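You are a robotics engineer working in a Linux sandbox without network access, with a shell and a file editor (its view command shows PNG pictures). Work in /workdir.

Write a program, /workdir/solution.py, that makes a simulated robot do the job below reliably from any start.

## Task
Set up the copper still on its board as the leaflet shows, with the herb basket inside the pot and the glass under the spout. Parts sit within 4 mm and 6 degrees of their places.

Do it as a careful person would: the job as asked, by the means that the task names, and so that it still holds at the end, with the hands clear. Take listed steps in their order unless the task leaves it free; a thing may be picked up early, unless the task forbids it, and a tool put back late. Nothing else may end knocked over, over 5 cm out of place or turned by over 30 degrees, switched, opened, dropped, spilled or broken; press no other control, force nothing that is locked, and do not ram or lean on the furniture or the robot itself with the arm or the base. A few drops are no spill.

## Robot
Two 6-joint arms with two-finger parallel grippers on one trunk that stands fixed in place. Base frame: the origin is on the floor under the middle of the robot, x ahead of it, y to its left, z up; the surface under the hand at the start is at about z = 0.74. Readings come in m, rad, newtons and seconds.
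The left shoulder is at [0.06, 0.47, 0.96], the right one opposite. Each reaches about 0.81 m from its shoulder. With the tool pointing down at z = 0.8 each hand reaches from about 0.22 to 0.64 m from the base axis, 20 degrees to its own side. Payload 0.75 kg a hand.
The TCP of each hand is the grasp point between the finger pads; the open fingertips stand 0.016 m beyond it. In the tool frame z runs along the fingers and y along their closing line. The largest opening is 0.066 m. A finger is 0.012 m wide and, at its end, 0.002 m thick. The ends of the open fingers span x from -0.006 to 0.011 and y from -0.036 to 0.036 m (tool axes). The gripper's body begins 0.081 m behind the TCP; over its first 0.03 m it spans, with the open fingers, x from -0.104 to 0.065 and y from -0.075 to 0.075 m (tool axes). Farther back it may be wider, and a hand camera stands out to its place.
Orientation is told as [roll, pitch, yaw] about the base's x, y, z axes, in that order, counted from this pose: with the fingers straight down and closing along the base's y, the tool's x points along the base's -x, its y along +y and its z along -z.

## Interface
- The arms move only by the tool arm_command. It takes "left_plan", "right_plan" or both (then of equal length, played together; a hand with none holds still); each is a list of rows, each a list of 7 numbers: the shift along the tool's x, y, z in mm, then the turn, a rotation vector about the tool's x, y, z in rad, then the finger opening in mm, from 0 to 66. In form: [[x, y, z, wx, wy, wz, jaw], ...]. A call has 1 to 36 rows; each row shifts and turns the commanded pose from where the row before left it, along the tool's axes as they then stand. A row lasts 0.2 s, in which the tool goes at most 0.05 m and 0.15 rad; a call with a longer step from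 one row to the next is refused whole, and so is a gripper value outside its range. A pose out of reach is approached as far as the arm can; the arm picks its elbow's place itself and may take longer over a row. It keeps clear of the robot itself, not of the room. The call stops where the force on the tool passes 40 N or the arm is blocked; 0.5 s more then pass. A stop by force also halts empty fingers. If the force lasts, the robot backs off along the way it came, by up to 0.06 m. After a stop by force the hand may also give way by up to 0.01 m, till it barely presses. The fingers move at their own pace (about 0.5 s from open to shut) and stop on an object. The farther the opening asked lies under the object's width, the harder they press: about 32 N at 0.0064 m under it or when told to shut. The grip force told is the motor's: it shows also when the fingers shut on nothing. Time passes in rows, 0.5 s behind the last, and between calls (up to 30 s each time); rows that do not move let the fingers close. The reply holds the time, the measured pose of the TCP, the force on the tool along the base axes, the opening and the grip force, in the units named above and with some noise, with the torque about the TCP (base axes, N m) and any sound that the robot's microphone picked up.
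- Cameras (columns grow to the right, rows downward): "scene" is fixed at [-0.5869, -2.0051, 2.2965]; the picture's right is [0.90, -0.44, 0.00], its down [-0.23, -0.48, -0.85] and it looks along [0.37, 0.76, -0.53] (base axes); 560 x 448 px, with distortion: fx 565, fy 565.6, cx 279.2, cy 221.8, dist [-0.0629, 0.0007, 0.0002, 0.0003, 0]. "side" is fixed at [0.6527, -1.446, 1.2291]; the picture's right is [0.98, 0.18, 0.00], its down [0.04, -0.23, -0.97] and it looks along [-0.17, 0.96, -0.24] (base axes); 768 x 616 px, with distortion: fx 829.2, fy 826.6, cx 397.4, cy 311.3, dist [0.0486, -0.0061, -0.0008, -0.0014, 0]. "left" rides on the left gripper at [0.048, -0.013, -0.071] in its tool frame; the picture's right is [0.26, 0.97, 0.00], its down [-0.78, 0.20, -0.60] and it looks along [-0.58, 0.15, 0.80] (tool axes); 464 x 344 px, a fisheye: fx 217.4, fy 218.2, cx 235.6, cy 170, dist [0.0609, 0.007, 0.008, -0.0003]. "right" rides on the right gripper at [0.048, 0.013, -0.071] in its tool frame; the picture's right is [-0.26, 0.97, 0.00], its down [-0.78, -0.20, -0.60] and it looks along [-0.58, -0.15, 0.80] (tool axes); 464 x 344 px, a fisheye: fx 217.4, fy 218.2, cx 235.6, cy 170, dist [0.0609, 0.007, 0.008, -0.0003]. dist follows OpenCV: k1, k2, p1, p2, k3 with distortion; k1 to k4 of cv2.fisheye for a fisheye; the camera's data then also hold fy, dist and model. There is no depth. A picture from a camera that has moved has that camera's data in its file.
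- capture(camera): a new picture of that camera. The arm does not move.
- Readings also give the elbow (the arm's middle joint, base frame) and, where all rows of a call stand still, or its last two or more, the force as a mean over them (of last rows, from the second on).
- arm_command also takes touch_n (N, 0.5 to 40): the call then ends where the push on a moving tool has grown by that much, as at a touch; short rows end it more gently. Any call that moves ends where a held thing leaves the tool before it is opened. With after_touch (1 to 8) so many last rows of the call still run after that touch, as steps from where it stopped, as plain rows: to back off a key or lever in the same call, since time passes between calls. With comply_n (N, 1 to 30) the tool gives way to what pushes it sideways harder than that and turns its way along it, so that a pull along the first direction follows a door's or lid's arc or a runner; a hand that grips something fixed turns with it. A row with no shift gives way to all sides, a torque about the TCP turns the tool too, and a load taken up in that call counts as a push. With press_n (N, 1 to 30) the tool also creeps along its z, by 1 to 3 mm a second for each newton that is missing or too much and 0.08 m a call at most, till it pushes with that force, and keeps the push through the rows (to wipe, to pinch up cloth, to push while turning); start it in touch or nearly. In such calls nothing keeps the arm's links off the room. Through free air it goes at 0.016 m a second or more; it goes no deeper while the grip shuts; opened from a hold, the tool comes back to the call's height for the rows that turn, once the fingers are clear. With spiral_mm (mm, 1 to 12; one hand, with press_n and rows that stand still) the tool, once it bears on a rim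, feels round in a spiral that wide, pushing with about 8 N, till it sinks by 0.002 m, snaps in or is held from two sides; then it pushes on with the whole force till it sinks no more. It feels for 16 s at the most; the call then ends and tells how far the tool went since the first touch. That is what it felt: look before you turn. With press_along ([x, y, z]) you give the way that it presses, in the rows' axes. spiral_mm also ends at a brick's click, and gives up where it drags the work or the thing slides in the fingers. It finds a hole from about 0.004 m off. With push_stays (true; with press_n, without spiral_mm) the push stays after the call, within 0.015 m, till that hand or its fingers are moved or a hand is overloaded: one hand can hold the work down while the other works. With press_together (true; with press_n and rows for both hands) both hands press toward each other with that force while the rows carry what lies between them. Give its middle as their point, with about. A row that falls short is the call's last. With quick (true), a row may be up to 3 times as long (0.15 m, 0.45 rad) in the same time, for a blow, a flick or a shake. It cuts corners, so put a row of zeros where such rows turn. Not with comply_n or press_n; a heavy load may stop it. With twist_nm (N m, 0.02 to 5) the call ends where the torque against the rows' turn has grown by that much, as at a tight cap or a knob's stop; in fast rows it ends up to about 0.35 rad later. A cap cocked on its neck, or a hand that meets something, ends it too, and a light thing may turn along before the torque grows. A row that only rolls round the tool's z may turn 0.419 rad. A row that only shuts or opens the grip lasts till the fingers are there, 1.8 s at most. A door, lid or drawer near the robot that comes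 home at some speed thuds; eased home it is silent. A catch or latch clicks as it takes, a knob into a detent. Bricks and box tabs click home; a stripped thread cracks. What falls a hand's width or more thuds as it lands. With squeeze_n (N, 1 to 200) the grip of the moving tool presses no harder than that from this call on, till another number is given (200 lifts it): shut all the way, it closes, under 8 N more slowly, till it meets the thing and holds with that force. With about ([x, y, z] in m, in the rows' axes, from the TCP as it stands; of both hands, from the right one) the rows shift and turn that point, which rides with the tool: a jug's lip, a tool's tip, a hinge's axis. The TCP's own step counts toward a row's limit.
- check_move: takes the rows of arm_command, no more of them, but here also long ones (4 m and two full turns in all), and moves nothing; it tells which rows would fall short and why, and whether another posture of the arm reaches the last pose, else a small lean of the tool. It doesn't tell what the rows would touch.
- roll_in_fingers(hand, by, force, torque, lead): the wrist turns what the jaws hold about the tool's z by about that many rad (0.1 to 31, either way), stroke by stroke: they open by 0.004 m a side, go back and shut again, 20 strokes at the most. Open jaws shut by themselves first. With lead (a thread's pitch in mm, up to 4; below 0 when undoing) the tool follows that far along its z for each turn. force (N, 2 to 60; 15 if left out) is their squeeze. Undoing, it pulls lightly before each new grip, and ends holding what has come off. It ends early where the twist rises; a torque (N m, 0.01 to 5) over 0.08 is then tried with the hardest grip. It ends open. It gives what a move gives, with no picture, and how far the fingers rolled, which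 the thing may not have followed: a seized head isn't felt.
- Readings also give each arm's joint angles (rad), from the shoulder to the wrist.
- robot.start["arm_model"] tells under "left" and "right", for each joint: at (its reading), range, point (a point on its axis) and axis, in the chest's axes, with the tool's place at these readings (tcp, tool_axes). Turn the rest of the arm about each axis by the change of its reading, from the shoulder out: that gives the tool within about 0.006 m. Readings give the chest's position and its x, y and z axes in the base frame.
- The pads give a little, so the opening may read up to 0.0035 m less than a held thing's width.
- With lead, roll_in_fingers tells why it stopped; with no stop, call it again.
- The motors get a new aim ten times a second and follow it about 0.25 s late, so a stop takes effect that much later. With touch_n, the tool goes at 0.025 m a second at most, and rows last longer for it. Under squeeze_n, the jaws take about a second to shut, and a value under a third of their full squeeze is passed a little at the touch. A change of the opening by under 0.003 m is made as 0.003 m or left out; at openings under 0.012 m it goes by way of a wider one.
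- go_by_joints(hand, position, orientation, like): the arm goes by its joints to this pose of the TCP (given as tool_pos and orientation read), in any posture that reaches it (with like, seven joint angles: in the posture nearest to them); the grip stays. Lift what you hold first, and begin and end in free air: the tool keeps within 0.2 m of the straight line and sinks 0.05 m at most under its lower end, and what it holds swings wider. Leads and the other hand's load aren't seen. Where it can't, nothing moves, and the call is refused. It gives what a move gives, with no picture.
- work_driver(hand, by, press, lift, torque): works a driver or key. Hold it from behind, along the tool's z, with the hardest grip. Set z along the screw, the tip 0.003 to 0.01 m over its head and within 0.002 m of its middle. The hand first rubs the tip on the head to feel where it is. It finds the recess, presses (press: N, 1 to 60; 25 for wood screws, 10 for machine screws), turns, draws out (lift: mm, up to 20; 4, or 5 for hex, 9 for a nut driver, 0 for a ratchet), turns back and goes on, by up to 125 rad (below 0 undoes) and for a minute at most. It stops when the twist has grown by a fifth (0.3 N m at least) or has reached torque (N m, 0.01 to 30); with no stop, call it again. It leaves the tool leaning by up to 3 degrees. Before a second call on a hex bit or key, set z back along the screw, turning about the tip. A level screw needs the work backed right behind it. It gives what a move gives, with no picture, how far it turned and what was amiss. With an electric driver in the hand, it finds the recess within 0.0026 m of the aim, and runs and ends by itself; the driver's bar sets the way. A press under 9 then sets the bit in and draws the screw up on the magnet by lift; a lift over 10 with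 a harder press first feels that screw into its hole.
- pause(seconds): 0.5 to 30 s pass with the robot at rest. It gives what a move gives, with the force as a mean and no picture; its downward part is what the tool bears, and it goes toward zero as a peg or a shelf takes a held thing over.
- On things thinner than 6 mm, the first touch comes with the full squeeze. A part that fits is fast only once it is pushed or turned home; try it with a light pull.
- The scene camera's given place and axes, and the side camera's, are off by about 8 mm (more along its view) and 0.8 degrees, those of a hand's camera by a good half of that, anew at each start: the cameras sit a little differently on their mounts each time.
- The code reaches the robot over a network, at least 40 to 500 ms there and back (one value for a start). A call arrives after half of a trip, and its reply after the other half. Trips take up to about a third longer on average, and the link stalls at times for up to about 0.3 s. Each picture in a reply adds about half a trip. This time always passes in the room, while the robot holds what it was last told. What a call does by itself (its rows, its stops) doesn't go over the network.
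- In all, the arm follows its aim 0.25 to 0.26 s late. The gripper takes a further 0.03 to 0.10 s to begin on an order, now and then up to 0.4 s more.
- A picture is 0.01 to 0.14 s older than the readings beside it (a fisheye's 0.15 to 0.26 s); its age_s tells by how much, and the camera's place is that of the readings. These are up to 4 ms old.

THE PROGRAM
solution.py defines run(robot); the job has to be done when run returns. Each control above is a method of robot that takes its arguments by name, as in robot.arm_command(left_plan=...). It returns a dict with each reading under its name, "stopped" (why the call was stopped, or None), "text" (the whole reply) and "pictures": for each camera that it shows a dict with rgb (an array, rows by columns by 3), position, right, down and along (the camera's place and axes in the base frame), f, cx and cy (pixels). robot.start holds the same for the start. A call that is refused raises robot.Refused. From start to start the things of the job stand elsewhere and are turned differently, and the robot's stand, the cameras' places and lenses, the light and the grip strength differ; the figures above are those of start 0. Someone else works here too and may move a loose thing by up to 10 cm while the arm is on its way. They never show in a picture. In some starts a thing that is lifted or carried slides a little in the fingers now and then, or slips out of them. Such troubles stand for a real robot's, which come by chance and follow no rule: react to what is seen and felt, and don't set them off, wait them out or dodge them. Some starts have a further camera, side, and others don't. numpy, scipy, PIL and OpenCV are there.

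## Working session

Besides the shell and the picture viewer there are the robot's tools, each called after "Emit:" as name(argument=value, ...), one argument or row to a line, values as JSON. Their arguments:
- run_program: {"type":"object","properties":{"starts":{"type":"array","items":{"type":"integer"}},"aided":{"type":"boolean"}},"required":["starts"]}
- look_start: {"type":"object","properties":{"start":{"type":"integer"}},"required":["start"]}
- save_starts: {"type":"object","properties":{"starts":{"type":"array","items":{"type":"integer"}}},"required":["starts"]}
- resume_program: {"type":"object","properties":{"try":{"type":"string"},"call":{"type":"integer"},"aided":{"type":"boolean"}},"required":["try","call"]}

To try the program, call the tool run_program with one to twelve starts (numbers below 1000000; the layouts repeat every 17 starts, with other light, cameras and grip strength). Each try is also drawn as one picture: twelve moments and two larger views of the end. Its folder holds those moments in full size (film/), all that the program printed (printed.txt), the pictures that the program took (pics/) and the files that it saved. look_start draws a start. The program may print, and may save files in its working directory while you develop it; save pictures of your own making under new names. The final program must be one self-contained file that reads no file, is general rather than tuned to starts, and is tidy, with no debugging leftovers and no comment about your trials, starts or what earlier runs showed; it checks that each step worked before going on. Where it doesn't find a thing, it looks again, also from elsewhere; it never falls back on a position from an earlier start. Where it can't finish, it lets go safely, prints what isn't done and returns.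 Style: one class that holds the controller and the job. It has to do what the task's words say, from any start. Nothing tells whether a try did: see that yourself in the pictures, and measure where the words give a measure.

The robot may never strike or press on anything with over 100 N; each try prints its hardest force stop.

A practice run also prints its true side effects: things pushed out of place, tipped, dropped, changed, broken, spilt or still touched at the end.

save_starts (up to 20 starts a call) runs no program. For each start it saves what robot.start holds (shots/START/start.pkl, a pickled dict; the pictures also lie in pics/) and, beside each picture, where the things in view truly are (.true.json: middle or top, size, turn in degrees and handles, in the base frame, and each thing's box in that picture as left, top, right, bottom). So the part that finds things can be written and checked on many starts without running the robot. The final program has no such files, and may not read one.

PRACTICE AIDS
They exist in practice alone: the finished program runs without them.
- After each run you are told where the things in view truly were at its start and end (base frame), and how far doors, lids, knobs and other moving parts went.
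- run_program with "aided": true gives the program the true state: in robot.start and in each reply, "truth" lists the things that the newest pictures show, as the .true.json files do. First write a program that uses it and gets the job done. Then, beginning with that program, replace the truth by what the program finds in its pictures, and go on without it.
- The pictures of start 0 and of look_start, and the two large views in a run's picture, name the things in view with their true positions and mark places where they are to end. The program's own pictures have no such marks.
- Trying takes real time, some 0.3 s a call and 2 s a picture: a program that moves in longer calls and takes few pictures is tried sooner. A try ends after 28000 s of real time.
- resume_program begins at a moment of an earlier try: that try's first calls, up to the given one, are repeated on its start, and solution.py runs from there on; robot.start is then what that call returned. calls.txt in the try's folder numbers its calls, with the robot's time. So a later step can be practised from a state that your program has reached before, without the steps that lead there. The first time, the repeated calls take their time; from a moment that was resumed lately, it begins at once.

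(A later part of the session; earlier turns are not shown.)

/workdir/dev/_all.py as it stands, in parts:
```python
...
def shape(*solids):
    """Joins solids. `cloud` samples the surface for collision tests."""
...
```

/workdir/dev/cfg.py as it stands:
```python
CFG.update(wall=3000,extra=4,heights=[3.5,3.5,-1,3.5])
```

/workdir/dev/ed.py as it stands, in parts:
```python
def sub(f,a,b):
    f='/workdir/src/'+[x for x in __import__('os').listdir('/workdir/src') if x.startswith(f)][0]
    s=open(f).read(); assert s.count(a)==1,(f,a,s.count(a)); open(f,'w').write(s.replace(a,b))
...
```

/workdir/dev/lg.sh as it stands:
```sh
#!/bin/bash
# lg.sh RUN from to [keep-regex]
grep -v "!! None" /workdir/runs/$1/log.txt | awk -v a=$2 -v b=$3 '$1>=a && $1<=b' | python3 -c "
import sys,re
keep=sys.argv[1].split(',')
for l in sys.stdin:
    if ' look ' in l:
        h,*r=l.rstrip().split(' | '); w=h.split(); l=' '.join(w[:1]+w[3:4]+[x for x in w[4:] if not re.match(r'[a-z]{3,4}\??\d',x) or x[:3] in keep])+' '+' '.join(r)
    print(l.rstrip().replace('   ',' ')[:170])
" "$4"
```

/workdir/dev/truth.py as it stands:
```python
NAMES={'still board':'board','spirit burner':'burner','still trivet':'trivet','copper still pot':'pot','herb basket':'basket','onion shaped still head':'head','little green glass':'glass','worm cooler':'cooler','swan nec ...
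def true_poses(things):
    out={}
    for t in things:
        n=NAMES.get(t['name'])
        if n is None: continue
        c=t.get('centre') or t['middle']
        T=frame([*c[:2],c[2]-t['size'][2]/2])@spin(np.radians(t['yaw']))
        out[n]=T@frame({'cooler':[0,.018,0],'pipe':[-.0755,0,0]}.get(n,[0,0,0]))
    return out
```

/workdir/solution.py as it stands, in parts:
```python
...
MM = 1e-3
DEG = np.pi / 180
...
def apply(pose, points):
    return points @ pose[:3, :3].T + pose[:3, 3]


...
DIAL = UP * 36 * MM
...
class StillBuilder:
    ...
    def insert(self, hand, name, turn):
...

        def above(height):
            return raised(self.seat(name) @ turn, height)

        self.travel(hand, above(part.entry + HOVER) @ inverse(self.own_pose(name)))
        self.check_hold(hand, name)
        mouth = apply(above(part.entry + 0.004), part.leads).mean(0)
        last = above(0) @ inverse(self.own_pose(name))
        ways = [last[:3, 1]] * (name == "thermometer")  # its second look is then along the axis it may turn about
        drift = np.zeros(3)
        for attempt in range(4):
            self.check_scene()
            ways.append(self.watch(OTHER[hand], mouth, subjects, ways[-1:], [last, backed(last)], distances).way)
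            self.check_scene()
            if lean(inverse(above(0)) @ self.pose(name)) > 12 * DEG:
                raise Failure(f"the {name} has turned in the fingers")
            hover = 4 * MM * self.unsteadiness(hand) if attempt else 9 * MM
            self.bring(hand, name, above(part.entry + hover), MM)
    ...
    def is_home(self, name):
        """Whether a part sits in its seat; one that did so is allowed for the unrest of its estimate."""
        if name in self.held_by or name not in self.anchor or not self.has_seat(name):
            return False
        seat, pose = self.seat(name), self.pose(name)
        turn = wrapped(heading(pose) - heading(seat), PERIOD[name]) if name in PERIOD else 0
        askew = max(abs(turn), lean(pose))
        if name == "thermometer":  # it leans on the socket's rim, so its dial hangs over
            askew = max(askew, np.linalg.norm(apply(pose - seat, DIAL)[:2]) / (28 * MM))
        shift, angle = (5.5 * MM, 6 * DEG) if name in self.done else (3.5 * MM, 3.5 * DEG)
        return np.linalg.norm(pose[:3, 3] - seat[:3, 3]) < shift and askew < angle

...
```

```bash
cd /workdir/dev; export OMP_NUM_THREADS=1 OPENBLAS_NUM_THREADS=1; ./lg.sh 033_start139 724 815 the,pip | cut -c1-170 | tail -75
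```

```text
725 r ther95 seat (1.0 0.3 1.0) lean 3.5 true z1036 tilt 4 d(2.6 5.0 0.7)
725 t1386 watch az -38 dip 1 d 0.12
725 in watch Failure('the left camera finds no place to look from')
728 r ther97 seat (1.1 0.3 1.0) lean 3.9 true z1036 tilt 4 d(2.8 5.1 0.6)
728 t1399 watch az 52 dip 1 d 0.12
728 t1399 PLUMB lean 3.9 off 3.5 true 4 home False
728 t1399 EXTRA 3.5 tilt 4
728 t1399 PICK right thermometer tilt 49 at (0.0 0.0 36.5) from (57.7 -19.4 103.7) q (0.5 0.2 1.4 -0.0 0.6 0.1)
731 r pipe94 ther64 seat (1.0 0.4 1.0) lean 3.7 true z1036 tilt 4 d(2.7 5.1 0.6)
733 r pipe89 ther66 seat (1.1 0.5 1.0) lean 3.7 true z1036 tilt 4 d(2.8 5.2 0.6)
735 r pipe87 ther68 seat (1.2 0.5 1.0) lean 3.7 true z1036 tilt 4 d(2.9 5.3 0.6)
740 r pipe91 ther88 seat (1.2 0.6 0.9) lean 3.7 true z1036 tilt 4 d(2.9 5.3 0.5)
743 t1430 jaw r 0 -> 32.6 F 32.9
745 t1432  MOVED pipe (-2.0 0.0 0.0) yaw 0.0 tilt 0
745 r pipe79 ther78 grip (-0.2 -2.7 38.6) w32.6 seat (-0.6 0.9 36.3) lean 8.1 true z1073 tilt 4 d(4.0 4.7 -1.0)
745 t1432 INSERT right thermometer
747 r ther76 grip (-0.1 -4.5 38.5) w32.6 seat (2.1 -1.1 38.2) lean 1.6 true z1075 tilt 4 d(7.7 4.7 -1.2)
749 l pipe92 ther62 grip (-0.2 -3.6 38.4) w32.6 seat (-1.1 -1.2 38.1) lean 2.6 true z1074 tilt 4 d(5.6 4.6 -0.3)
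749 t1444 watch az -26 dip -14 d 0.26
754 r pipe83 ther76 grip (-0.1 -4.4 38.5) w32.6 seat (-0.2 0.9 28.1) lean 0.8 true z1064 tilt 6 d(7.5 5.7 -0.3)
756 t1461  drive l 1 err (-1.0 -0.7 -6.6) 0.7deg F(-1.2 -1.0 -3.4)
757 l pipe91 ther?43 grip (-0.1 -4.4 38.5) w32.6 seat (-0.7 1.3 29.9) lean 0.8 true z1066 tilt 6 d(7.0 5.1 -0.5)
757 t1461 watch az -81 dip -10 d 0.26
762 r pipe88 ther78 grip (-0.1 -4.9 38.5) w32.6 seat (1.0 0.0 24.8) lean 0.3 true z1061 tilt 7 d(7.7 5.8 -0.6)
763 l pipe92 ther?35 grip (-0.1 -4.9 38.5) w32.6 seat (1.0 0.0 24.8) lean 0.3 true z1061 tilt 7 d(7.7 5.8 -0.6)
764 r pipe88 ther84 grip (-0.1 -7.3 38.2) w32.6 seat (3.2 0.2 25.0) lean 0.8 true z1061 tilt 7 d(9.9 6.0 -0.4)
765 l pipe93 ther?25 grip (-0.1 -7.3 38.2) w32.6 seat (3.2 0.2 25.0) lean 0.8 true z1061 tilt 7 d(9.9 6.0 -0.4)
766 r pipe89 ther87 grip (-0.1 -8.5 38.4) w32.6 seat (3.8 0.2 24.8) lean 1.3 true z1061 tilt 7 d(10.5 6.0 -0.6)
767 l pipe94 ther?23 grip (-0.1 -8.5 38.4) w32.6 seat (3.8 0.2 24.8) lean 1.3 true z1061 tilt 7 d(10.5 6.0 -0.6)
768 r pipe88 ther87 grip (-0.1 -8.9 38.5) w32.6 seat (3.9 0.2 24.8) lean 1.4 true z1061 tilt 7 d(10.7 6.0 -0.6)
769 l pipe93 ther?25 grip (-0.1 -8.9 38.5) w32.6 seat (3.9 0.2 24.8) lean 1.4 true z1061 tilt 7 d(10.6 6.0 -0.6)
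770 r pipe87 ther87 grip (-0.1 -9.0 38.5) w32.6 seat (3.9 0.2 24.8) lean 1.5 true z1061 tilt 7 d(10.6 6.0 -0.6)
771 l pipe92 ther?21 grip (-0.1 -9.0 38.5) w32.6 seat (3.9 0.2 24.8) lean 1.5 true z1061 tilt 7 d(10.6 5.0 -0.6)
772 r pipe88 ther89 grip (-0.1 -9.3 38.5) w32.6 seat (4.0 0.3 24.8) lean 1.5 true z1061 tilt 7 d(10.7 5.1 -0.6)
773 l pipe94 ther?24 grip (-0.1 -9.3 38.5) w32.6 seat (4.0 0.3 24.8) lean 1.5 true z1061 tilt 7 d(10.7 5.1 -0.6)
774 r pipe88 ther86 grip (-0.1 -9.4 38.5) w32.6 seat (4.1 0.3 24.8) lean 1.6 true z1061 tilt 7 d(10.8 5.1 -0.6)
776 l pipe95 ther65 grip (-0.3 -7.7 38.6) w32.6 seat (0.4 0.2 25.3) lean 3.2 true z1062 tilt 7 d(8.1 5.0 -1.1)
776 t1480 watch az -22 dip 2 d 0.32
779 r pipe86 ther85 grip (-0.2 -7.8 38.5) w32.6 seat (0.4 0.5 25.3) lean 0.3 true z1061 tilt 10 d(9.1 5.3 -0.1)
780 l pipe96 ther70 grip (-0.3 -7.0 38.6) w32.6 seat (-0.2 0.3 25.6) lean 1.1 true z1061 tilt 10 d(8.5 5.1 0.2)
785 r pipe86 ther82 grip (-0.2 -7.1 38.4) w32.6 seat (-0.3 -0.7 21.6) lean 0.4 true z1058 tilt 8 d(9.4 5.2 -0.8)
786 l pipe94 ther76 grip (-0.3 -6.5 38.5) w32.6 seat (-0.7 -0.8 21.9) lean 0.5 true z1058 tilt 8 d(8.1 5.0 -0.6)
791 r pipe77 ther86 grip (-0.3 -6.7 38.5) w32.6 seat (0.8 0.8 25.1) lean 0.3 true z1061 tilt 8 d(8.6 4.6 -0.3)
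792 l pipe93 ther84 grip (-0.3 -6.4 38.5) w32.6 seat (0.8 0.7 25.4) lean 0.9 true z1061 tilt 8 d(8.6 4.6 -0.1)
797 r pipe84 ther89 grip (-0.3 -6.7 38.4) w32.6 seat (0.5 1.3 23.3) lean 0.4 true z1059 tilt 7 d(9.2 5.2 -0.1)
798 l pipe96 ther83 grip (-0.3 -6.4 38.4) w32.6 seat (0.1 1.2 23.6) lean 0.2 true z1059 tilt 7 d(8.9 5.0 0.1)
800 r pipe84 ther89 grip (-0.3 -6.6 38.3) w32.6 seat (0.3 1.3 24.0) lean 0.6 true z1060 tilt 7 d(9.0 5.1 -0.4)
801 l pipe94 ther89 grip (-0.3 -6.5 38.4) w32.6 seat (0.2 1.2 24.1) lean 0.6 true z1060 tilt 7 d(8.9 5.0 -0.3)
801 t1508 LOWER right thermometer
803 r pipe89 ther84 grip (-0.2 -6.6 38.4) w32.6 seat (1.4 -0.6 14.8) lean 0.1 true z1051 tilt 7 d(8.2 5.2 -0.6)
804 l pipe95 ther82 grip (-0.3 -5.8 38.5) w32.6 seat (0.5 -0.8 14.8) lean 0.3 true z1051 tilt 7 d(8.3 5.1 -0.6)
806 r pipe83 ther77 grip (-0.2 -6.6 38.4) w32.6 seat (0.7 -0.5 9.0) lean 0.3 true z1045 tilt 7 d(8.4 5.3 -0.4)
807 l pipe94 ther80 grip (-0.3 -5.8 38.5) w32.6 seat (-0.1 -0.7 9.0) lean 0.1 true z1045 tilt 7 d(7.7 5.2 -0.5)
809 r pipe86 ther72 grip (-0.2 -6.0 38.8) w32.6 seat (1.0 0.2 1.6) lean 0.4 true z1038 tilt 7 d(8.7 6.1 -0.9)
810 l pipe94 grip (-0.2 -6.0 38.8) w32.6 seat (1.0 0.2 1.6) lean 0.4 true z1038 tilt 7 d(8.7 6.1 -0.9)
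810 t1516 LET_GO right thermometer
811 t1519 jaw r 47 -> 46.2 F 0.0
812 r pipe91 ther86 seat (1.2 -0.1 1.2) lean 1.2 true z1036 tilt 2 d(4.9 5.8 0.8)
813 t1521 INSPECT thermometer
814 r pipe81 ther78 seat (1.6 -0.1 1.4) lean 1.2 true z1036 tilt 2 d(5.3 5.8 0.9)
815 l pipe95 ther93 seat (1.7 -0.2 1.2) lean 1.7 true z1036 tilt 2 d(5.4 5.7 0.7)
815 t1521 PRE lean 1.7 off 2.7
```

```bash
cd /workdir/dev; export OMP_NUM_THREADS=1 OPENBLAS_NUM_THREADS=1; cat > e34.py <<'E'
from ed import *
sub('6e','''        if name == "thermometer":  # it leans on the socket's rim, so its dial hangs over
            askew = max(askew, np.linalg.norm(apply(pose - seat, DIAL)[:2]) / (28 * MM))
''','''        if name == "thermometer":  # its lean is measured more closely, and shows also in how far the dial hangs over
            askew = max(askew, np.linalg.norm(apply(pose - seat, DIAL)[:2]) / (32 * MM)) - DEG
''')
sub('6e','''        ways = [last[:3, 1]] * (name == "thermometer")  # its second look is then along the axis it may turn about
''','''        ways = [last[:3, 1]] * (name == "thermometer")  # the second look is then along the fingers' closing line
''')
E
python e34.py; cd ..; cp -r src src_034; python dev/build.py; awk 'length>120' solution.py; wc solution.py; python -m pyflakes solution.py 2>&1 | head; grep -n "open(\|pickle\|truth\|print(" solution.py; sed -n 1,40p solution.py; cat src/6b_find.py
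```

```text
  2444  15378 127691 solution.py
python3.13: No module named pyflakes
2417:                print(f"Trouble with the {name or 'last look'}: {failure}")
2431:        print("Not in place: " + ", ".join(undone) if undone else "The still is set up.")
2439:            print(f"Giving up: {reason}")
"""Sets up the copper still on its board, in the order of the leaflet.

The hand cameras are matched against outline models of the parts. One Kalman
filter holds the errors of both arms and the poses of all parts. One hand
carries a part while the other hand's camera watches it go into its seat.
"""
from collections import Counter
from contextlib import suppress
from itertools import product
from types import SimpleNamespace

import cv2
import numpy as np
from scipy.interpolate import CubicSpline
from scipy.linalg import block_diag
from scipy.sparse.csgraph import dijkstra
from scipy.spatial import ConvexHull, cKDTree
from scipy.spatial.transform import Rotation

MM = 1e-3
DEG = np.pi / 180
UP = np.array([0.0, 0.0, 1.0])
TABLE = 0.74


# ---------------------------------------------------------------- frames

def unit(v):
    return v / (np.linalg.norm(v, axis=-1, keepdims=True) + 1e-12)


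def skew(v):
    return np.array([[0, -v[2], v[1]], [v[2], 0, -v[0]], [-v[1], v[0], 0]])


def rotation(v):
    return cv2.Rodrigues(np.array(v, float))[0]


def frame(position=(0, 0, 0), axes=np.eye(3)):

    # ------------------------------------------------------------ finding things

    def best_views(self, name, pose, views, count):
        """The views that show a part at a pose best, and for each the other parts in its camera's frame."""
        shown = []
        for view in views:
            local = inverse(view.camera) @ pose
            share = in_view(view, apply(local, SHAPES[name].cloud[::5])).mean()
            if share > 0.35:
                shown.append((share ** 2 / np.linalg.norm(local[:3, 3]), len(shown), view))
        views = [view for _, _, view in sorted(shown, reverse=True)[:count]]
        return views, [[(SHAPES[other], inverse(view.camera) @ self.pose(other), 2 * MM)
                        for other in self.anchor if other != name] for view in views]

    def rate_place(self, name, pose, views, slack):
        """Fits a part near a pose in the views that show it best. Gives their support and the fitted pose."""
        fits = []
        for view, others in zip(*self.best_views(name, pose, views, 6)):
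            prior = self.resting_doubt(name, pose, slack, 1.2 * slack) + spread(0.35 * slack, 0.06 * slack)
            fit = fit_shape(view, SHAPES[name], inverse(view.camera) @ pose, prior, others)
            if fit and fit.count >= 25:
                fits.append((fit.support, view.camera @ fit.pose))
            if len(fits) == 3 or len(fits) == 2 and max(fits[0][0], fits[1][0]) < 0.4:
                break
        if not fits:
            return 0, pose
        found = np.median([gap(pose, fitted) for _, fitted in fits], 0)
        scatter = np.mean([np.linalg.norm(gap(pose, fitted)[:3] - found[:3]) for _, fitted in fits])
        fitted = pose @ nudge(found)
        pose = frame([*fitted[:2, 3], pose[2, 3]]) @ spin(heading(fitted @ inverse(pose))) @ frame(axes=pose[:3, :3])
        support = np.mean([support for support, _ in fits])
        return support - 25 * max(scatter - 2 * MM, 0) - 0.04 * (3 - len(fits)), pose

    def rate_fallen(self, name, pose, views):
        """Like rate_place, for a part that may lie askew and on other things."""
        deviations = np.array([6 * MM] * 3 + [6 * DEG if name == "pipe" else 11 * DEG] * 3)
        deviations[5] *= {"pipe": 1, "trivet": 3}.get(name, 0)
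        best, screens = self.best_views(name, pose, views, 4)
        if len(best) < 2:
            return 0, pose
        return self.rate_place(name, fit_in_views(SHAPES[name], pose, best, screens, deviations), views, 2.0)

    def best_turn(self, name, pose, views, step=5 * DEG, reach=np.pi, lead=0):
        """Turns a nearly round part so that its legs or its spout lie on edges. Also tells how clearly.

        The present turn is kept unless another beats it by `lead`.
        """
        angles = wrapped(turns_of(name, step))
        angles = angles[np.abs(angles) <= reach]
        scores = np.zeros(len(angles))
        thin = shape(*SHAPES[name].solids[1:] if name == "trivet" else SHAPES[name].solids[2:])
        for view in views:
            local = inverse(view.camera) @ pose
            if np.linalg.norm(local[:3, 3]) > 0.5 or in_view(view, apply(local, SHAPES[name].cloud[::5])).mean() < 0.5:
                continue
            others = [(SHAPES[other], inverse(view.camera) @ self.pose(other), MM)
                      for other in self.anchor if other != name]
            fit = fit_shape(view, shape(SHAPES[name].solids[0]), local, spread([3, 3, 2], [0.5, 0.5, 0.01]), others)
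            if not fit or fit.support < 0.45:
                continue
            for i, angle in enumerate(angles):
                turned_pose = fit.pose @ spin(angle)
                points, normals = visible_edges(view, thin, turned_pose,
                                                others + [(shape(SHAPES[name].solids[0]), fit.pose, MM)], 2.0)
                if len(points):
                    strength = edge_scores(view, turned_pose, points, normals, np.zeros((1, 6)), 1.3)[0]
                    scores[i] += len(points) * (strength - 0.3)
        best = (scores + lead * (angles == 0)).argmax()
        rival = scores[np.abs(wrapped(angles - angles[best], PERIOD[name])) > 5.5 * step].max()
        return pose @ spin(angles[best]), scores[best] - max(rival, 0)

    def follow_spout(self, view):
        """The cooler may spin in the fingers, which only its spout shows."""
        pose = self.pose("cooler")
        found, clarity = self.best_turn("cooler", pose, [view], 2.5 * DEG, 36 * DEG, lead=6)
        if clarity > 4.5:
            self.anchor["cooler"] = self.own_pose("cooler") @ inverse(pose) @ found
            self.state[self.slot["cooler"]] = 0
            self.loosen("cooler", spread(0, [0, 0, 1.5]))

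    def resting_doubt(self, name, pose, shift, turn):
        """The covariance of a part at rest, given deviations in mm and degrees along the table."""
        loose = 2.0 if lean(pose) > 4 * DEG else 0.8 if name == "pipe" else 0.1
        turn = turn if name in PERIOD or loose > 1 else 0.01
        about_middle = carried(frame(-apply(pose, middle_of(name))) @ pose)
        return about_middle @ spread([shift, shift, loose], [loose, loose, turn]) @ about_middle.T

    def slid_places(self, name, poses, views, shifts=NEARBY):
        """The places round some poses, level with them, at which a part's outline lies best on edges."""
        steps, turns = np.arange(-40, 41, 4) * MM, np.arange(-8, 9, 2) * DEG if name in PERIOD else [0]
        moves = np.array([[(x, y, 0), (0, 0, turn)] for x in steps for y in steps for turn in turns])
        places = []
        for pose, shift in product(poses, shifts):
            start, scores, twists = frame(shift) @ pose, np.zeros(len(moves)), (moves @ pose[:3, :3]).reshape(-1, 6)
            for view, others in zip(*self.best_views(name, start, views, 4)):
                local = inverse(view.camera) @ start
                points, normals = visible_edges(view, SHAPES[name], local, others, 6.0)
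                if len(points) > 8:
                    scores += edge_scores(view, local, points, normals, twists, 3.0) - 0.3
            places.append((scores.max(), start @ nudge(twists[scores.argmax()])))
        return [pose for _, pose in sorted(places, key=lambda place: -place[0])[:4 + len(shifts) // 20]]

    def places_of(self, name, views, volume, low, fallen):
        """Where a part may be: a bonus for each place, the support that it needs, the support it has, and the pose."""
        model, (least, count) = SHAPES[name], (0.42, 16) if name == "thermometer" else (0.48, 6)
        for filling, pose in likely_places(model, stances(name, False), volume, low, count):
            if not self.overlaps(name, pose):
                yield 0.3 * filling, least, *self.rate_place(name, pose, views, 4.0)
        if name in self.last_seen:
            for pose in self.slid_places(name, [self.last_seen[name]], views):
                yield 0.12, least + 0.12, *self.rate_place(name, pose, views, 4.0)
            for poses in TOPPLED.get(name, ()):
                for pose in self.slid_places(name, frame([*self.last_seen[name][:2, 3], 0]) @ poses, views):
                    yield 0.08, least + 0.12, *self.rate_place(name, pose, views, 4.0)
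        if name not in PERIOD:  # by the outline alone, as a glaring picture may not show the colour
            for poses in [stances(name, False)] + TOPPLED.get(name, [])[:fallen]:
                for pose in self.slid_places(name, poses, views, EVERYWHERE):
                    yield 0.04, least + 0.16, *self.rate_place(name, pose, views, 4.0)
        if fallen and name != "board":
            lying = [raised(pose, height) for pose in stances(name, True) + stances(name, False)[:1]
                     for height in (0, 0.018)]
            for filling, pose in likely_places(model, lying, volume, low, 14):
                yield 0.3 * filling - 0.15, least + 0.08, *self.rate_fallen(name, pose, views)
            if name in PARTS and self.has_seat(name):
                yield 0.09, least, *self.rate_fallen(name, self.seat(name), views)

    def search(self, names, views, centre=None, fallen=False):
        """Looks for parts in views whose cameras are known, all over the table or round a centre."""
        side = 0.8 if fallen else 0.68
        low, high = np.array([0.2, -side, TABLE + 2 * MM]), np.array([0.86, side, TABLE + 0.15])
        if centre is not None:
            low[:2], high[:2] = centre[:2] - 0.26, centre[:2] + 0.26
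        volumes = colour_volumes(views, {COLOUR_OF[name] for name in names}, low, high)
        for name in names:
            places = self.places_of(name, views, self.unexplained(volumes[COLOUR_OF[name]], low), low, fallen)
            found = [(bonus + support - 0.2 * sum(np.linalg.norm(pose[:3, 3] - mirage) < 0.02
                                                  for mirage in self.mirages[name]), pose)
                     for bonus, needed, support, pose in places if support > needed and self.may_rest(name, pose)]
            if found:
                pose = max(found, key=lambda place: place[0])[1]
                if name in ("trivet", "cooler"):
                    pose, self.clarity[name] = self.best_turn(name, pose, views)
                self.believe(name, pose, self.resting_doubt(name, pose, 4, 4) + spread(fallen, fallen))
                self.unproven.add(name)

    def may_rest(self, name, pose):
        """Whether a part can be at a pose that is of use: within reach, on the table or on another part."""
        cloud = apply(pose, SHAPES[name].cloud)
        gaps = {other: distance_to(SHAPES[other], apply(inverse(self.pose(other)), cloud)).min()
                for other in self.anchor if other != name}
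        borne = min([cloud[:, 2].min() - TABLE, *gaps.values()]) < PIPE_ON_REST + 3 * MM
        nearest = min(np.linalg.norm((cloud - SHOULDER[hand])[:, :2], axis=1).min() for hand in HANDS)
        return borne and nearest < REACH and gaps.get("board", 0) > -7 * MM and not self.overlaps(name, pose)

    def unexplained(self, volume, low):
        """A colour volume without the cells that known parts fill."""
        volume = volume.copy()
        for name in self.anchor:
            cloud = (apply(self.pose(name), SHAPES[name].cloud) - low) / CELL
            first, last = np.maximum([cloud.min(0) - 1, cloud.max(0) + 3], 0).astype(int)
            cells = first + np.argwhere(volume[tuple(map(slice, first, last))] > 0.1)
            filled = distance_to(SHAPES[name], apply(inverse(self.pose(name)), cells * CELL + low), CELL) < 2 * MM
            volume[tuple(cells[filled].T)] = 0
        return volume

    def overlaps(self, name, pose):
        """Whether a part at this pose would stand inside another."""
        cloud = apply(pose, SHAPES[name].cloud[::3])
        return any((distance_to(SHAPES[other], apply(inverse(self.pose(other)), cloud), MM) < -2 * MM).mean() > 0.12
                   for other in self.anchor if other != name)

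    def replay(self, views, names):
        """Fits parts to earlier views, then gives each view its camera anew. Tells how well the fits were borne out."""
        now, supports = dict(self.joints), []
        for view in views:
            for hand in HANDS:
                self.moved_to(hand, view.joints[hand])
            fits = self.study(view.hand, view, names)
            supports += [fit.support for fit in fits.values() if fit.good]
        for view in views:
            self.moved_to(view.hand, view.joints[view.hand])
            view.camera = self.camera_slopes(view.hand)[0]
        for hand in HANDS:
            self.moved_to(hand, now[hand])
        return sum(supports)

    def find_board(self, views):
        """Tries the likely places of the board in turn; the arms' errors are not known yet."""
        before = self.state.copy(), self.doubt.copy()
        best = (0, None, *before)
        low, high = np.array([0.25, -0.45, TABLE + 2 * MM]), np.array([0.8, 0.45, TABLE + 0.13])
        volume = colour_volumes(views, ["dark wood"], low, high)["dark wood"]
        for _, pose in likely_places(SHAPES["board"], stances("board", False), volume, low, 5):
            for pose in (pose, pose @ spin(np.pi)):
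                for order in (views, views[::-1]):
                    self.state, self.doubt = before[0].copy(), before[1].copy()
                    self.believe("board", pose, self.resting_doubt("board", pose, 15, 5))
                    score = self.replay(order, ["board"])
                    if score > best[0]:
                        best = score, pose, self.state, self.doubt
                    if best[0] > 0.62 * len(views):
                        self.anchor["board"], self.state, self.doubt = best[1:]
                        return
        if best[0] < 0.35 * len(views):
            self.anchor.pop("board", None)
            self.state, self.doubt = before
            raise Failure("the board was not found")
        self.anchor["board"], self.state, self.doubt = best[1:]

    def make_sense(self, views, middle):
        """Finds the board in the views of the table's middle, and then all else."""
        for view in middle:
            self.study_fingers(view.hand, view)
        for view in views:
            mask_fingers(view, self.mount(view.hand), OPEN)
        self.replay(views, [])
        self.find_board(middle)
        self.replay([view for view in views if not any(view is other for other in middle)], ["board"])
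        self.replay(views, [])
        for _ in range(2):
            missing = [name for name in COLOUR_OF if name not in self.anchor]
            self.search(missing, views)
            self.replay(views, missing)
```

Emit:
run_program(
  starts=[200,201,202,203,204,205,206,207],
)

```text
start 200: the program ran to its end; ended at 1145 s after 585 calls; force stops 0; side effects: none; picture: runs/034_start200/film.png
truly, at the start (base frame, m): still board middle [0.438, -0.027, 0.798], turned -89.0 degrees; spirit burner middle [0.306, 0.216, 0.761], turned 60.0 degrees; still trivet middle [0.357, 0.347, 0.773], turned -174.0 degrees; copper still pot middle [0.514, 0.26, 0.792], turned -59.0 degrees; herb basket middle [0.64, 0.105, 0.772], turned 2.0 degrees; onion shaped still head middle [0.523, 0.412, 0.791], turned 97.0 degrees; little green glass middle [0.3, -0.078, 0.767], turned 74.0 degrees; worm cooler middle [0.464, -0.497, 0.788], turned -6.0 degrees; swan neck pipe middle [0.665, -0.231, 0.82], turned -84.0 degrees; dial thermometer middle [0.357, -0.221, 0.761], turned -39.0 degrees; thermometer holder middle [0.465, -0.235, 0.753], turned -90.0 degrees
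truly, at the end (base frame, m): still board middle [0.438, -0.027, 0.798], turned -89.0 degrees; spirit burner middle [0.455, 0.052, 0.779], turned 124.0 degrees; still trivet middle [0.455, 0.051, 0.791], turned -89.0 degrees; copper still pot middle [0.456, 0.051, 0.868], turned -8.0 degrees; herb basket middle [0.455, 0.051, 0.914], turned -43.0 degrees; onion shaped still head middle [0.456, 0.051, 0.959], turned 122.0 degrees; little green glass middle [0.385, -0.109, 0.785], turned -154.0 degrees; worm cooler middle [0.44, -0.108, 0.888], turned -91.0 degrees; swan neck pipe middle [0.457, -0.024, 0.988], turned -89.0 degrees; dial thermometer middle [0.455, 0.051, 1.057], turned -85.0 degrees; thermometer holder middle [0.465, -0.235, 0.753], turned -90.0 degrees
Trouble with the burner: the left arm was stopped: stopped in row 5 (left hand): the held thing left the tool; the commanded pose is now the measured one
Trouble with the pot: the left arm was stopped: stopped in row 6 (left hand): the held thing left the tool; the commanded pose is now the measured one
Trouble with the cooler: the right arm was stopped: stopped in row 9 (right hand): the held thing left the tool; the commanded pose is now the measured one
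The still is set up.

start 201: the program ran to its end; ended at 831 s after 497 calls; force stops 0; side effects: none; picture: runs/034_start201/film.png
truly, at the start (base frame, m): still board middle [0.455, -0.131, 0.798], turned -93.0 degrees; spirit burner middle [0.383, 0.084, 0.761], turned 124.0 degrees; still trivet middle [0.375, 0.239, 0.773], turned 48.0 degrees; copper still pot middle [0.568, 0.151, 0.792], turned -50.0 degrees; herb basket middle [0.564, 0.329, 0.772], turned -99.0 degrees; onion shaped still head middle [0.764, 0.216, 0.791], turned -110.0 degrees; little green glass middle [0.64, -0.111, 0.767], turned -137.0 degrees; worm cooler middle [0.517, -0.44, 0.788], turned -88.0 degrees; swan neck pipe middle [0.63, -0.401, 0.82], turned -90.0 degrees; dial thermometer middle [0.699, -0.439, 0.761], turned 93.0 degrees; thermometer holder middle [0.515, -0.335, 0.753], turned -90.0 degrees
truly, at the end (base frame, m): still board middle [0.455, -0.131, 0.798], turned -93.0 degrees; spirit burner middle [0.478, -0.055, 0.779], turned 79.0 degrees; still trivet middle [0.478, -0.055, 0.791], turned -93.0 degrees; copper still pot middle [0.479, -0.055, 0.868], turned -84.0 degrees; herb basket middle [0.479, -0.055, 0.914], turned 171.0 degrees; onion shaped still head middle [0.479, -0.055, 0.959], turned -110.0 degrees; little green glass middle [0.396, -0.209, 0.785], turned 143.0 degrees; worm cooler middle [0.45, -0.213, 0.888], turned -95.0 degrees; swan neck pipe middle [0.474, -0.13, 0.988], turned -94.0 degrees; dial thermometer middle [0.48, -0.054, 1.057], turned 104.0 degrees; thermometer holder middle [0.515, -0.335, 0.753], turned -90.0 degrees
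The still is set up.

start 202: the program ran to its end; ended at 1188 s after 649 calls; force stops 0; side effects: none; picture: runs/034_start202/film.png
truly, at the start (base frame, m): still board middle [0.444, -0.044, 0.798], turned -92.0 degrees; spirit burner middle [0.3, 0.045, 0.761], turned 149.0 degrees; still trivet middle [0.338, 0.31, 0.773], turned 124.0 degrees; copper still pot middle [0.501, 0.233, 0.792], turned -74.0 degrees; herb basket middle [0.504, 0.419, 0.772], turned 70.0 degrees; onion shaped still head middle [0.632, -0.028, 0.791], turned 172.0 degrees; little green glass middle [0.295, -0.236, 0.767], turned -4.0 degrees; worm cooler middle [0.37, -0.447, 0.788], turned 27.0 degrees; swan neck pipe middle [0.673, -0.265, 0.82], turned -86.0 degrees; dial thermometer middle [0.62, -0.113, 0.761], turned 13.0 degrees; thermometer holder middle [0.465, -0.285, 0.753], turned -90.0 degrees; pipe rest middle [0.674, -0.27, 0.791], turned -86.0 degrees
truly, at the end (base frame, m): still board middle [0.444, -0.044, 0.798], turned -92.0 degrees; spirit burner middle [0.464, 0.034, 0.779], turned -154.0 degrees; still trivet middle [0.464, 0.034, 0.791], turned -92.0 degrees; copper still pot middle [0.463, 0.035, 0.868], turned -92.0 degrees; herb basket middle [0.463, 0.034, 0.914], turned 106.0 degrees; onion shaped still head middle [0.462, 0.034, 0.959], turned 131.0 degrees; little green glass middle [0.387, -0.125, 0.785], turned 104.0 degrees; worm cooler middle [0.442, -0.124, 0.888], turned -93.0 degrees; swan neck pipe middle [0.461, -0.041, 0.988], turned -91.0 degrees; dial thermometer middle [0.462, 0.035, 1.057], turned -35.0 degrees; thermometer holder middle [0.465, -0.285, 0.753], turned -90.0 degrees
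The still is set up.

start 203: the program ran to its end; ended at 995 s after 474 calls; force stops 0; side effects: none; picture: runs/034_start203/film.png
truly, at the start (base frame, m): still board middle [0.477, -0.045, 0.798], turned -92.0 degrees; spirit burner middle [0.623, 0.108, 0.761], turned -122.0 degrees; still trivet middle [0.411, 0.397, 0.773], turned -60.0 degrees; copper still pot middle [0.476, 0.195, 0.792], turned -85.0 degrees; herb basket middle [0.32, 0.091, 0.772], turned 75.0 degrees; onion shaped still head middle [0.586, 0.354, 0.791], turned -171.0 degrees; little green glass middle [0.365, -0.316, 0.767], turned -85.0 degrees; worm cooler middle [0.404, -0.452, 0.788], turned -18.0 degrees; swan neck pipe middle [0.594, -0.377, 0.82], turned -101.0 degrees; dial thermometer middle [0.292, -0.27, 0.761], turned 137.0 degrees; thermometer holder middle [0.465, -0.285, 0.753], turned -90.0 degrees; pipe rest middle [0.594, -0.382, 0.791], turned -101.0 degrees
truly, at the end (base frame, m): still board middle [0.477, -0.045, 0.798], turned -92.0 degrees; spirit burner middle [0.498, 0.033, 0.779], turned -71.0 degrees; still trivet middle [0.497, 0.032, 0.791], turned 148.0 degrees; copper still pot middle [0.498, 0.031, 0.868], turned -28.0 degrees; herb basket middle [0.498, 0.031, 0.914], turned 176.0 degrees; onion shaped still head middle [0.499, 0.032, 0.959], turned -166.0 degrees; little green glass middle [0.42, -0.125, 0.785], turned 41.0 degrees; worm cooler middle [0.476, -0.126, 0.888], turned -93.0 degrees; swan neck pipe middle [0.496, -0.043, 0.988], turned -92.0 degrees; dial thermometer middle [0.498, 0.032, 1.057], turned 44.0 degrees; thermometer holder middle [0.465, -0.285, 0.753], turned -90.0 degrees
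Trouble with the cooler: the cooler is not where it was
The still is set up.

start 204: the program ran to its end; ended at 1242 s after 638 calls; force stops 0; side effects: none; picture: runs/034_start204/film.png
truly, at the start (base frame, m): still board middle [0.473, -0.024, 0.798], turned -165.0 degrees; spirit burner middle [0.437, 0.195, 0.761], turned -146.0 degrees; still trivet middle [0.335, 0.319, 0.773], turned -83.0 degrees; copper still pot middle [0.519, 0.336, 0.792], turned -175.0 degrees; herb basket middle [0.747, 0.358, 0.772], turned -114.0 degrees; onion shaped still head middle [0.662, 0.183, 0.791], turned -108.0 degrees; little green glass middle [0.349, -0.209, 0.767], turned -179.0 degrees; worm cooler middle [0.421, -0.415, 0.788], turned -83.0 degrees; swan neck pipe middle [0.545, -0.334, 0.82], turned -86.0 degrees; dial thermometer middle [0.636, -0.303, 0.761], turned 118.0 degrees; thermometer holder middle [0.465, -0.285, 0.753], turned -90.0 degrees; pipe rest middle [0.546, -0.338, 0.791], turned -86.0 degrees
truly, at the end (base frame, m): still board middle [0.473, -0.024, 0.798], turned -165.0 degrees; spirit burner middle [0.553, -0.02, 0.779], turned 98.0 degrees; still trivet middle [0.553, -0.021, 0.791], turned -45.0 degrees; copper still pot middle [0.554, -0.022, 0.868], turned -135.0 degrees; herb basket middle [0.553, -0.022, 0.914], turned -106.0 degrees; onion shaped still head middle [0.554, -0.022, 0.959], turned -130.0 degrees; little green glass middle [0.38, 0.008, 0.785], turned 86.0 degrees; worm cooler middle [0.393, -0.047, 0.888], turned -164.0 degrees; swan neck pipe middle [0.48, -0.041, 0.988], turned -165.0 degrees; dial thermometer middle [0.553, -0.022, 1.057], turned 64.0 degrees; thermometer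 holder middle [0.465, -0.285, 0.753], turned -90.0 degrees; pipe rest middle [0.545, -0.338, 0.791], turned -86.0 degrees
Trouble with the glass: the glass does not go into its seat
The still is set up.

start 205: the program ran to its end; ended at 1090 s after 660 calls; force stops 0; side effects: none; picture: runs/034_start205/film.png
truly, at the start (base frame, m): still board middle [0.455, -0.055, 0.798], turned 29.0 degrees; spirit burner middle [0.342, 0.153, 0.761], turned 18.0 degrees; still trivet middle [0.346, 0.271, 0.773], turned 90.0 degrees; copper still pot middle [0.503, 0.235, 0.792], turned 118.0 degrees; herb basket middle [0.555, 0.416, 0.772], turned 111.0 degrees; onion shaped still head middle [0.671, 0.261, 0.791], turned -100.0 degrees; little green glass middle [0.362, -0.315, 0.767], turned -22.0 degrees; worm cooler middle [0.385, -0.43, 0.788], turned -99.0 degrees; swan neck pipe middle [0.605, -0.342, 0.82], turned -70.0 degrees; dial thermometer middle [0.496, -0.432, 0.761], turned -24.0 degrees; thermometer holder middle [0.465, -0.285, 0.753], turned -90.0 degrees
truly, at the end (base frame, m): still board middle [0.455, -0.055, 0.798], turned 29.0 degrees; spirit burner middle [0.379, -0.077, 0.779], turned -107.0 degrees; still trivet middle [0.377, -0.077, 0.791], turned 149.0 degrees; copper still pot middle [0.376, -0.077, 0.868], turned 125.0 degrees; herb basket middle [0.376, -0.077, 0.914], turned 116.0 degrees; onion shaped still head middle [0.377, -0.077, 0.959], turned -116.0 degrees; little green glass middle [0.554, -0.064, 0.785], turned 126.0 degrees; worm cooler middle [0.525, -0.015, 0.888], turned 28.0 degrees; swan neck pipe middle [0.444, -0.04, 0.988], turned 29.0 degrees; dial thermometer middle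 [0.378, -0.077, 1.057], turned -53.0 degrees; thermometer holder middle [0.465, -0.285, 0.753], turned -90.0 degrees
The still is set up.

start 206: the program ran to its end; ended at 1109 s after 534 calls; force stops 0; side effects: none; picture: runs/034_start206/film.png
truly, at the start (base frame, m): still board middle [0.587, 0.083, 0.798], turned -94.0 degrees; spirit burner middle [0.301, 0.013, 0.761], turned -67.0 degrees; still trivet middle [0.405, 0.436, 0.773], turned 15.0 degrees; copper still pot middle [0.381, 0.198, 0.792], turned 163.0 degrees; herb basket middle [0.555, 0.35, 0.772], turned 126.0 degrees; onion shaped still head middle [0.574, 0.553, 0.791], turned -177.0 degrees; little green glass middle [0.535, -0.396, 0.767], turned -41.0 degrees; worm cooler middle [0.373, -0.269, 0.788], turned -7.0 degrees; swan neck pipe middle [0.59, -0.218, 0.82], turned -78.0 degrees; dial thermometer middle [0.413, -0.122, 0.761], turned 31.0 degrees; thermometer holder middle [0.465, -0.185, 0.753], turned -90.0 degrees; pipe rest middle [0.591, -0.223, 0.791], turned -78.0 degrees
truly, at the end (base frame, m): still board middle [0.588, 0.083, 0.798], turned -94.0 degrees; spirit burner middle [0.612, 0.16, 0.779], turned 4.0 degrees; still trivet middle [0.612, 0.159, 0.791], turned -94.0 degrees; copper still pot middle [0.611, 0.16, 0.868], turned -62.0 degrees; herb basket middle [0.612, 0.16, 0.914], turned -174.0 degrees; onion shaped still head middle [0.611, 0.16, 0.959], turned -139.0 degrees; little green glass middle [0.527, 0.005, 0.785], turned -101.0 degrees; worm cooler middle [0.583, 0.002, 0.888], turned -94.0 degrees; swan neck pipe middle [0.606, 0.085, 0.988], turned -93.0 degrees; dial thermometer middle [0.61, 0.161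, 1.057], turned 59.0 degrees
The still is set up.

start 207: the program ran to its end; ended at 1125 s after 592 calls; force stops 1, the hardest at 40 N; side effects: none; picture: runs/034_start207/film.png
truly, at the start (base frame, m): still board middle [0.494, -0.178, 0.798], turned 177.0 degrees; spirit burner middle [0.447, 0.342, 0.761], turned 155.0 degrees; still trivet middle [0.461, 0.215, 0.773], turned -98.0 degrees; copper still pot middle [0.565, 0.023, 0.792], turned -19.0 degrees; herb basket middle [0.305, 0.223, 0.772], turned -101.0 degrees; onion shaped still head middle [0.42, 0.045, 0.791], turned 69.0 degrees; little green glass middle [0.288, 0.03, 0.767], turned 141.0 degrees; worm cooler middle [0.335, -0.469, 0.788], turned -127.0 degrees; swan neck pipe middle [0.539, -0.409, 0.82], turned -93.0 degrees; dial thermometer middle [0.466, -0.448, 0.761], turned -77.0 degrees; thermometer holder middle [0.415, -0.335, 0.753], turned -90.0 degrees; pipe rest middle [0.539, -0.413, 0.791], turned -93.0 degrees
truly, at the end (base frame, m): still board middle [0.494, -0.178, 0.798], turned 177.0 degrees; spirit burner middle [0.572, -0.2, 0.779], turned 100.0 degrees; still trivet middle [0.572, -0.2, 0.791], turned 176.0 degrees; copper still pot middle [0.573, -0.2, 0.868], turned -83.0 degrees; herb basket middle [0.574, -0.2, 0.914], turned -155.0 degrees; onion shaped still head middle [0.573, -0.201, 0.959], turned 37.0 degrees; little green glass middle [0.416, -0.118, 0.785], turned -64.0 degrees; worm cooler middle [0.413, -0.173, 0.888], turned 177.0 degrees; swan neck pipe middle [0.498, -0.196, 0.988], turned 177.0 degrees; dial thermometer middle [0.574, -0.199, 1.057], turned -148.0 degrees; thermometer holder middle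 [0.415, -0.335, 0.753], turned -90.0 degrees; pipe rest middle [0.539, -0.413, 0.791], turned -93.0 degrees
Trouble with the cooler: the right arm was stopped: stopped in row 5 (right hand): the held thing left the tool; the commanded pose is now the measured one
Trouble with the pipe: the right arm was stopped: stopped in row 6 (right hand): the held thing left the tool; the commanded pose is now the measured one
The still is set up.
```

```bash
cd /workdir; cp solution.py dev/solution_034.py; ls runs/034_start200 runs/034_start200/film; ls runs/034_start200/pics | tail -12; tail -30 runs/034_start200/calls.txt | cut -c1-150
```

```text
runs/034_start200:
calls.txt
film
film.png
pics
printed.txt
solution.py

runs/034_start200/film:
00_0s.png
01_31s.png
02_78s.png
03_141s.png
04_185s.png
05_285s.png
06_352s.png
07_499s.png
08_627s.png
09_785s.png
10_1076s.png
11_1145s.png
618_left.json
618_left.png
620_right.json
620_right.png
623_left.json
623_left.png
625_left.json
625_left.png
628_right.json
628_right.png
631_right.json
631_right.png
556 1084.6 s capture
557 1085.0 s capture
558 1086.9 s arm_command
559 1087.1 s capture
560 1087.5 s capture
561 1089.2 s arm_command
562 1089.4 s capture
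563 1089.8 s capture
564 1091.5 s arm_command
565 1091.7 s capture
566 1094.2 s arm_command
567 1094.4 s capture
568 1094.8 s capture
569 1097.1 s arm_command
570 1097.3 s capture
571 1101.9 s arm_command
572 1102.1 s capture
573 1109.1 s arm_command
574 1113.1 s arm_command
575 1113.3 s capture
576 1118.9 s arm_command
577 1119.1 s capture
578 1124.7 s arm_command
579 1129.4 s arm_command
580 1129.6 s capture
581 1135.9 s arm_command
582 1136.1 s capture
583 1137.7 s arm_command
584 1139.0 s arm_command
585 1144.8 s arm_command
```

View /workdir/runs/034_start200/film.png

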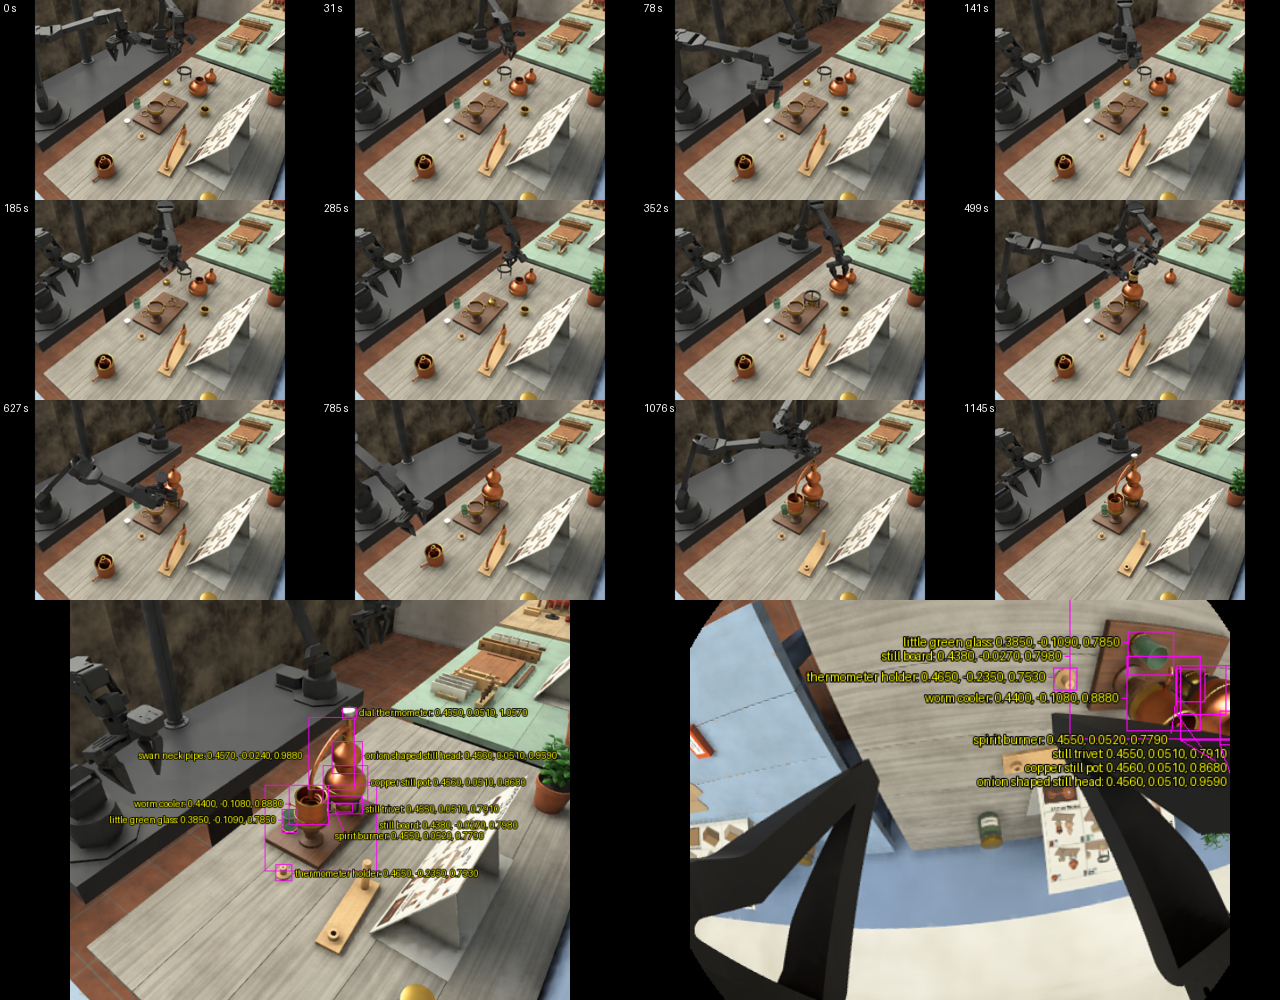

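```bash
cd /workdir/dev; cat > ends.txt <<'E'
200 0.438 -0.027 -89 | 0.455 0.052 | 0.455 0.051 -89 | 0.456 0.051 | 0.455 0.051 | 0.456 0.051 | 0.385 -0.109 | 0.44 -0.108 -91 | 0.457 -0.024 -89 | 0.455 0.051
201 0.455 -0.131 -93 | 0.478 -0.055 | 0.478 -0.055 -93 | 0.479 -0.055 | 0.479 -0.055 | 0.479 -0.055 | 0.396 -0.209 | 0.45 -0.213 -95 | 0.474 -0.13 -94 | 0.48 -0.054
202 0.444 -0.044 -92 | 0.464 0.034 | 0.464 0.034 -92 | 0.463 0.035 | 0.463 0.034 | 0.462 0.034 | 0.387 -0.125 | 0.442 -0.124 -93 | 0.461 -0.041 -91 | 0.462 0.035
203 0.477 -0.045 -92 | 0.498 0.033 | 0.497 0.032 148 | 0.498 0.031 | 0.498 0.031 | 0.499 0.032 | 0.42 -0.125 | 0.476 -0.126 -93 | 0.496 -0.043 -92 | 0.498 0.032
204 0.473 -0.024 -165 | 0.553 -0.02 | 0.553 -0.021 -45 | 0.554 -0.022 | 0.553 -0.022 | 0.554 -0.022 | 0.38 0.008 | 0.393 -0.047 -164 | 0.48 -0.041 -165 | 0.553 -0.022
205 0.455 -0.055 29 | 0.379 -0.077 | 0.377 -0.077 149 | 0.376 -0.077 | 0.376 -0.077 | 0.377 -0.077 | 0.554 -0.064 | 0.525 -0.015 28 | 0.444 -0.04 29 | 0.378 -0.077
206 0.588 0.083 -94 | 0.612 0.16 | 0.612 0.159 -94 | 0.611 0.16 | 0.612 0.16 | 0.611 0.16 | 0.527 0.005 | 0.583 0.002 -94 | 0.606 0.085 -93 | 0.61 0.161
207 0.494 -0.178 177 | 0.572 -0.2 | 0.572 -0.2 176 | 0.573 -0.2 | 0.574 -0.2 | 0.573 -0.201 | 0.416 -0.118 | 0.413 -0.173 177 | 0.498 -0.196 177 | 0.574 -0.199
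E
cat > ends.py <<'E'
import numpy as np
P=(-78.2,18.1); at=dict(burner=P,trivet=P,pot=P,basket=P,head=P,glass=(81.9,-55.3),cooler=(81.9,.5),pipe=(-2.7,18.1),thermo=P)
for l in open('ends.txt'):
    G=[list(map(float,g.split())) for g in l.split('|')]; s,x,y,a=G[0]; out=''
    for (n,p),g in zip(at.items(),G[1:]):
        e=abs(complex(g[0]-x,g[1]-y)*1e3*np.exp(-1j*np.radians(a))-complex(*p)); per=120 if n=='trivet' else 360
        out+=f' {n} {e:.1f}'+(f'/{abs((g[2]-a+per/2)%per-per/2):.0f}°' if len(g)>2 else '')
    print(int(s),out)
E
python ends.py; cat > pl.py <<'E'
import sys,glob,json,cv2,numpy as np,os
tiles=[]
for run in sorted(glob.glob(f'/workdir/runs/{sys.argv[1]}_*')):
    fs=sorted(glob.glob(run+'/pics/*.png'),key=lambda f:int(os.path.basename(f).split('_')[0]))[-6:-4]; col=[]
    for f in fs:
        im=cv2.imread(f)[::-1,::-1]; h=im.shape[0]; im=im[h-175:h-5,60:404]; col.append(cv2.putText(cv2.resize(im,None,fx=1.3,fy=1.3,interpolation=cv2.INTER_CUBIC),run[-3:]+' '+os.path.basename(f),(3,14),0,.5,(0,0,255),2))
    tiles.append(np.hstack(col))
if len(tiles)%2: tiles.append(0*tiles[0])
cv2.imwrite('a.png',np.vstack([np.hstack(tiles[i:i+2]) for i in range(0,len(tiles),2)]))
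E
python pl.py 034
```

```text
200  burner 0.6 trivet 0.6/0° pot 1.4 basket 0.6 head 1.4 glass 1.2 cooler 0.9/2° pipe 1.0/0° thermo 0.6
201  burner 1.4 trivet 1.4/0° pot 2.2 basket 2.2 head 2.2 glass 1.0 cooler 1.2/2° pipe 1.1/1° thermo 2.8
202  burner 0.9 trivet 0.9/0° pot 2.3 basket 1.9 head 2.9 glass 1.6 cooler 1.9/1° pipe 1.5/1° thermo 3.2
203  burner 0.5 trivet 1.0/0° pot 1.5 basket 1.5 head 1.3 glass 1.1 cooler 1.6/1° pipe 0.8/0° thermo 0.6
204  burner 1.3 trivet 0.3/0° pot 1.1 basket 0.8 head 1.1 glass 0.5 cooler 1.7/1° pipe 0.4/0° thermo 0.8
205  burner 1.2 trivet 0.8/0° pot 1.8 basket 1.8 head 0.8 glass 0.7 cooler 1.4/1° pipe 0.5/0° thermo 0.2
206  burner 0.6 trivet 0.9/0° pot 0.6 basket 0.6 head 0.6 glass 0.2 cooler 0.8/0° pipe 0.6/1° thermo 2.0
207  burner 0.9 trivet 0.9/1° pot 1.9 basket 2.9 head 2.0 glass 1.0 cooler 1.5/0° pipe 2.3/0° thermo 3.1
```

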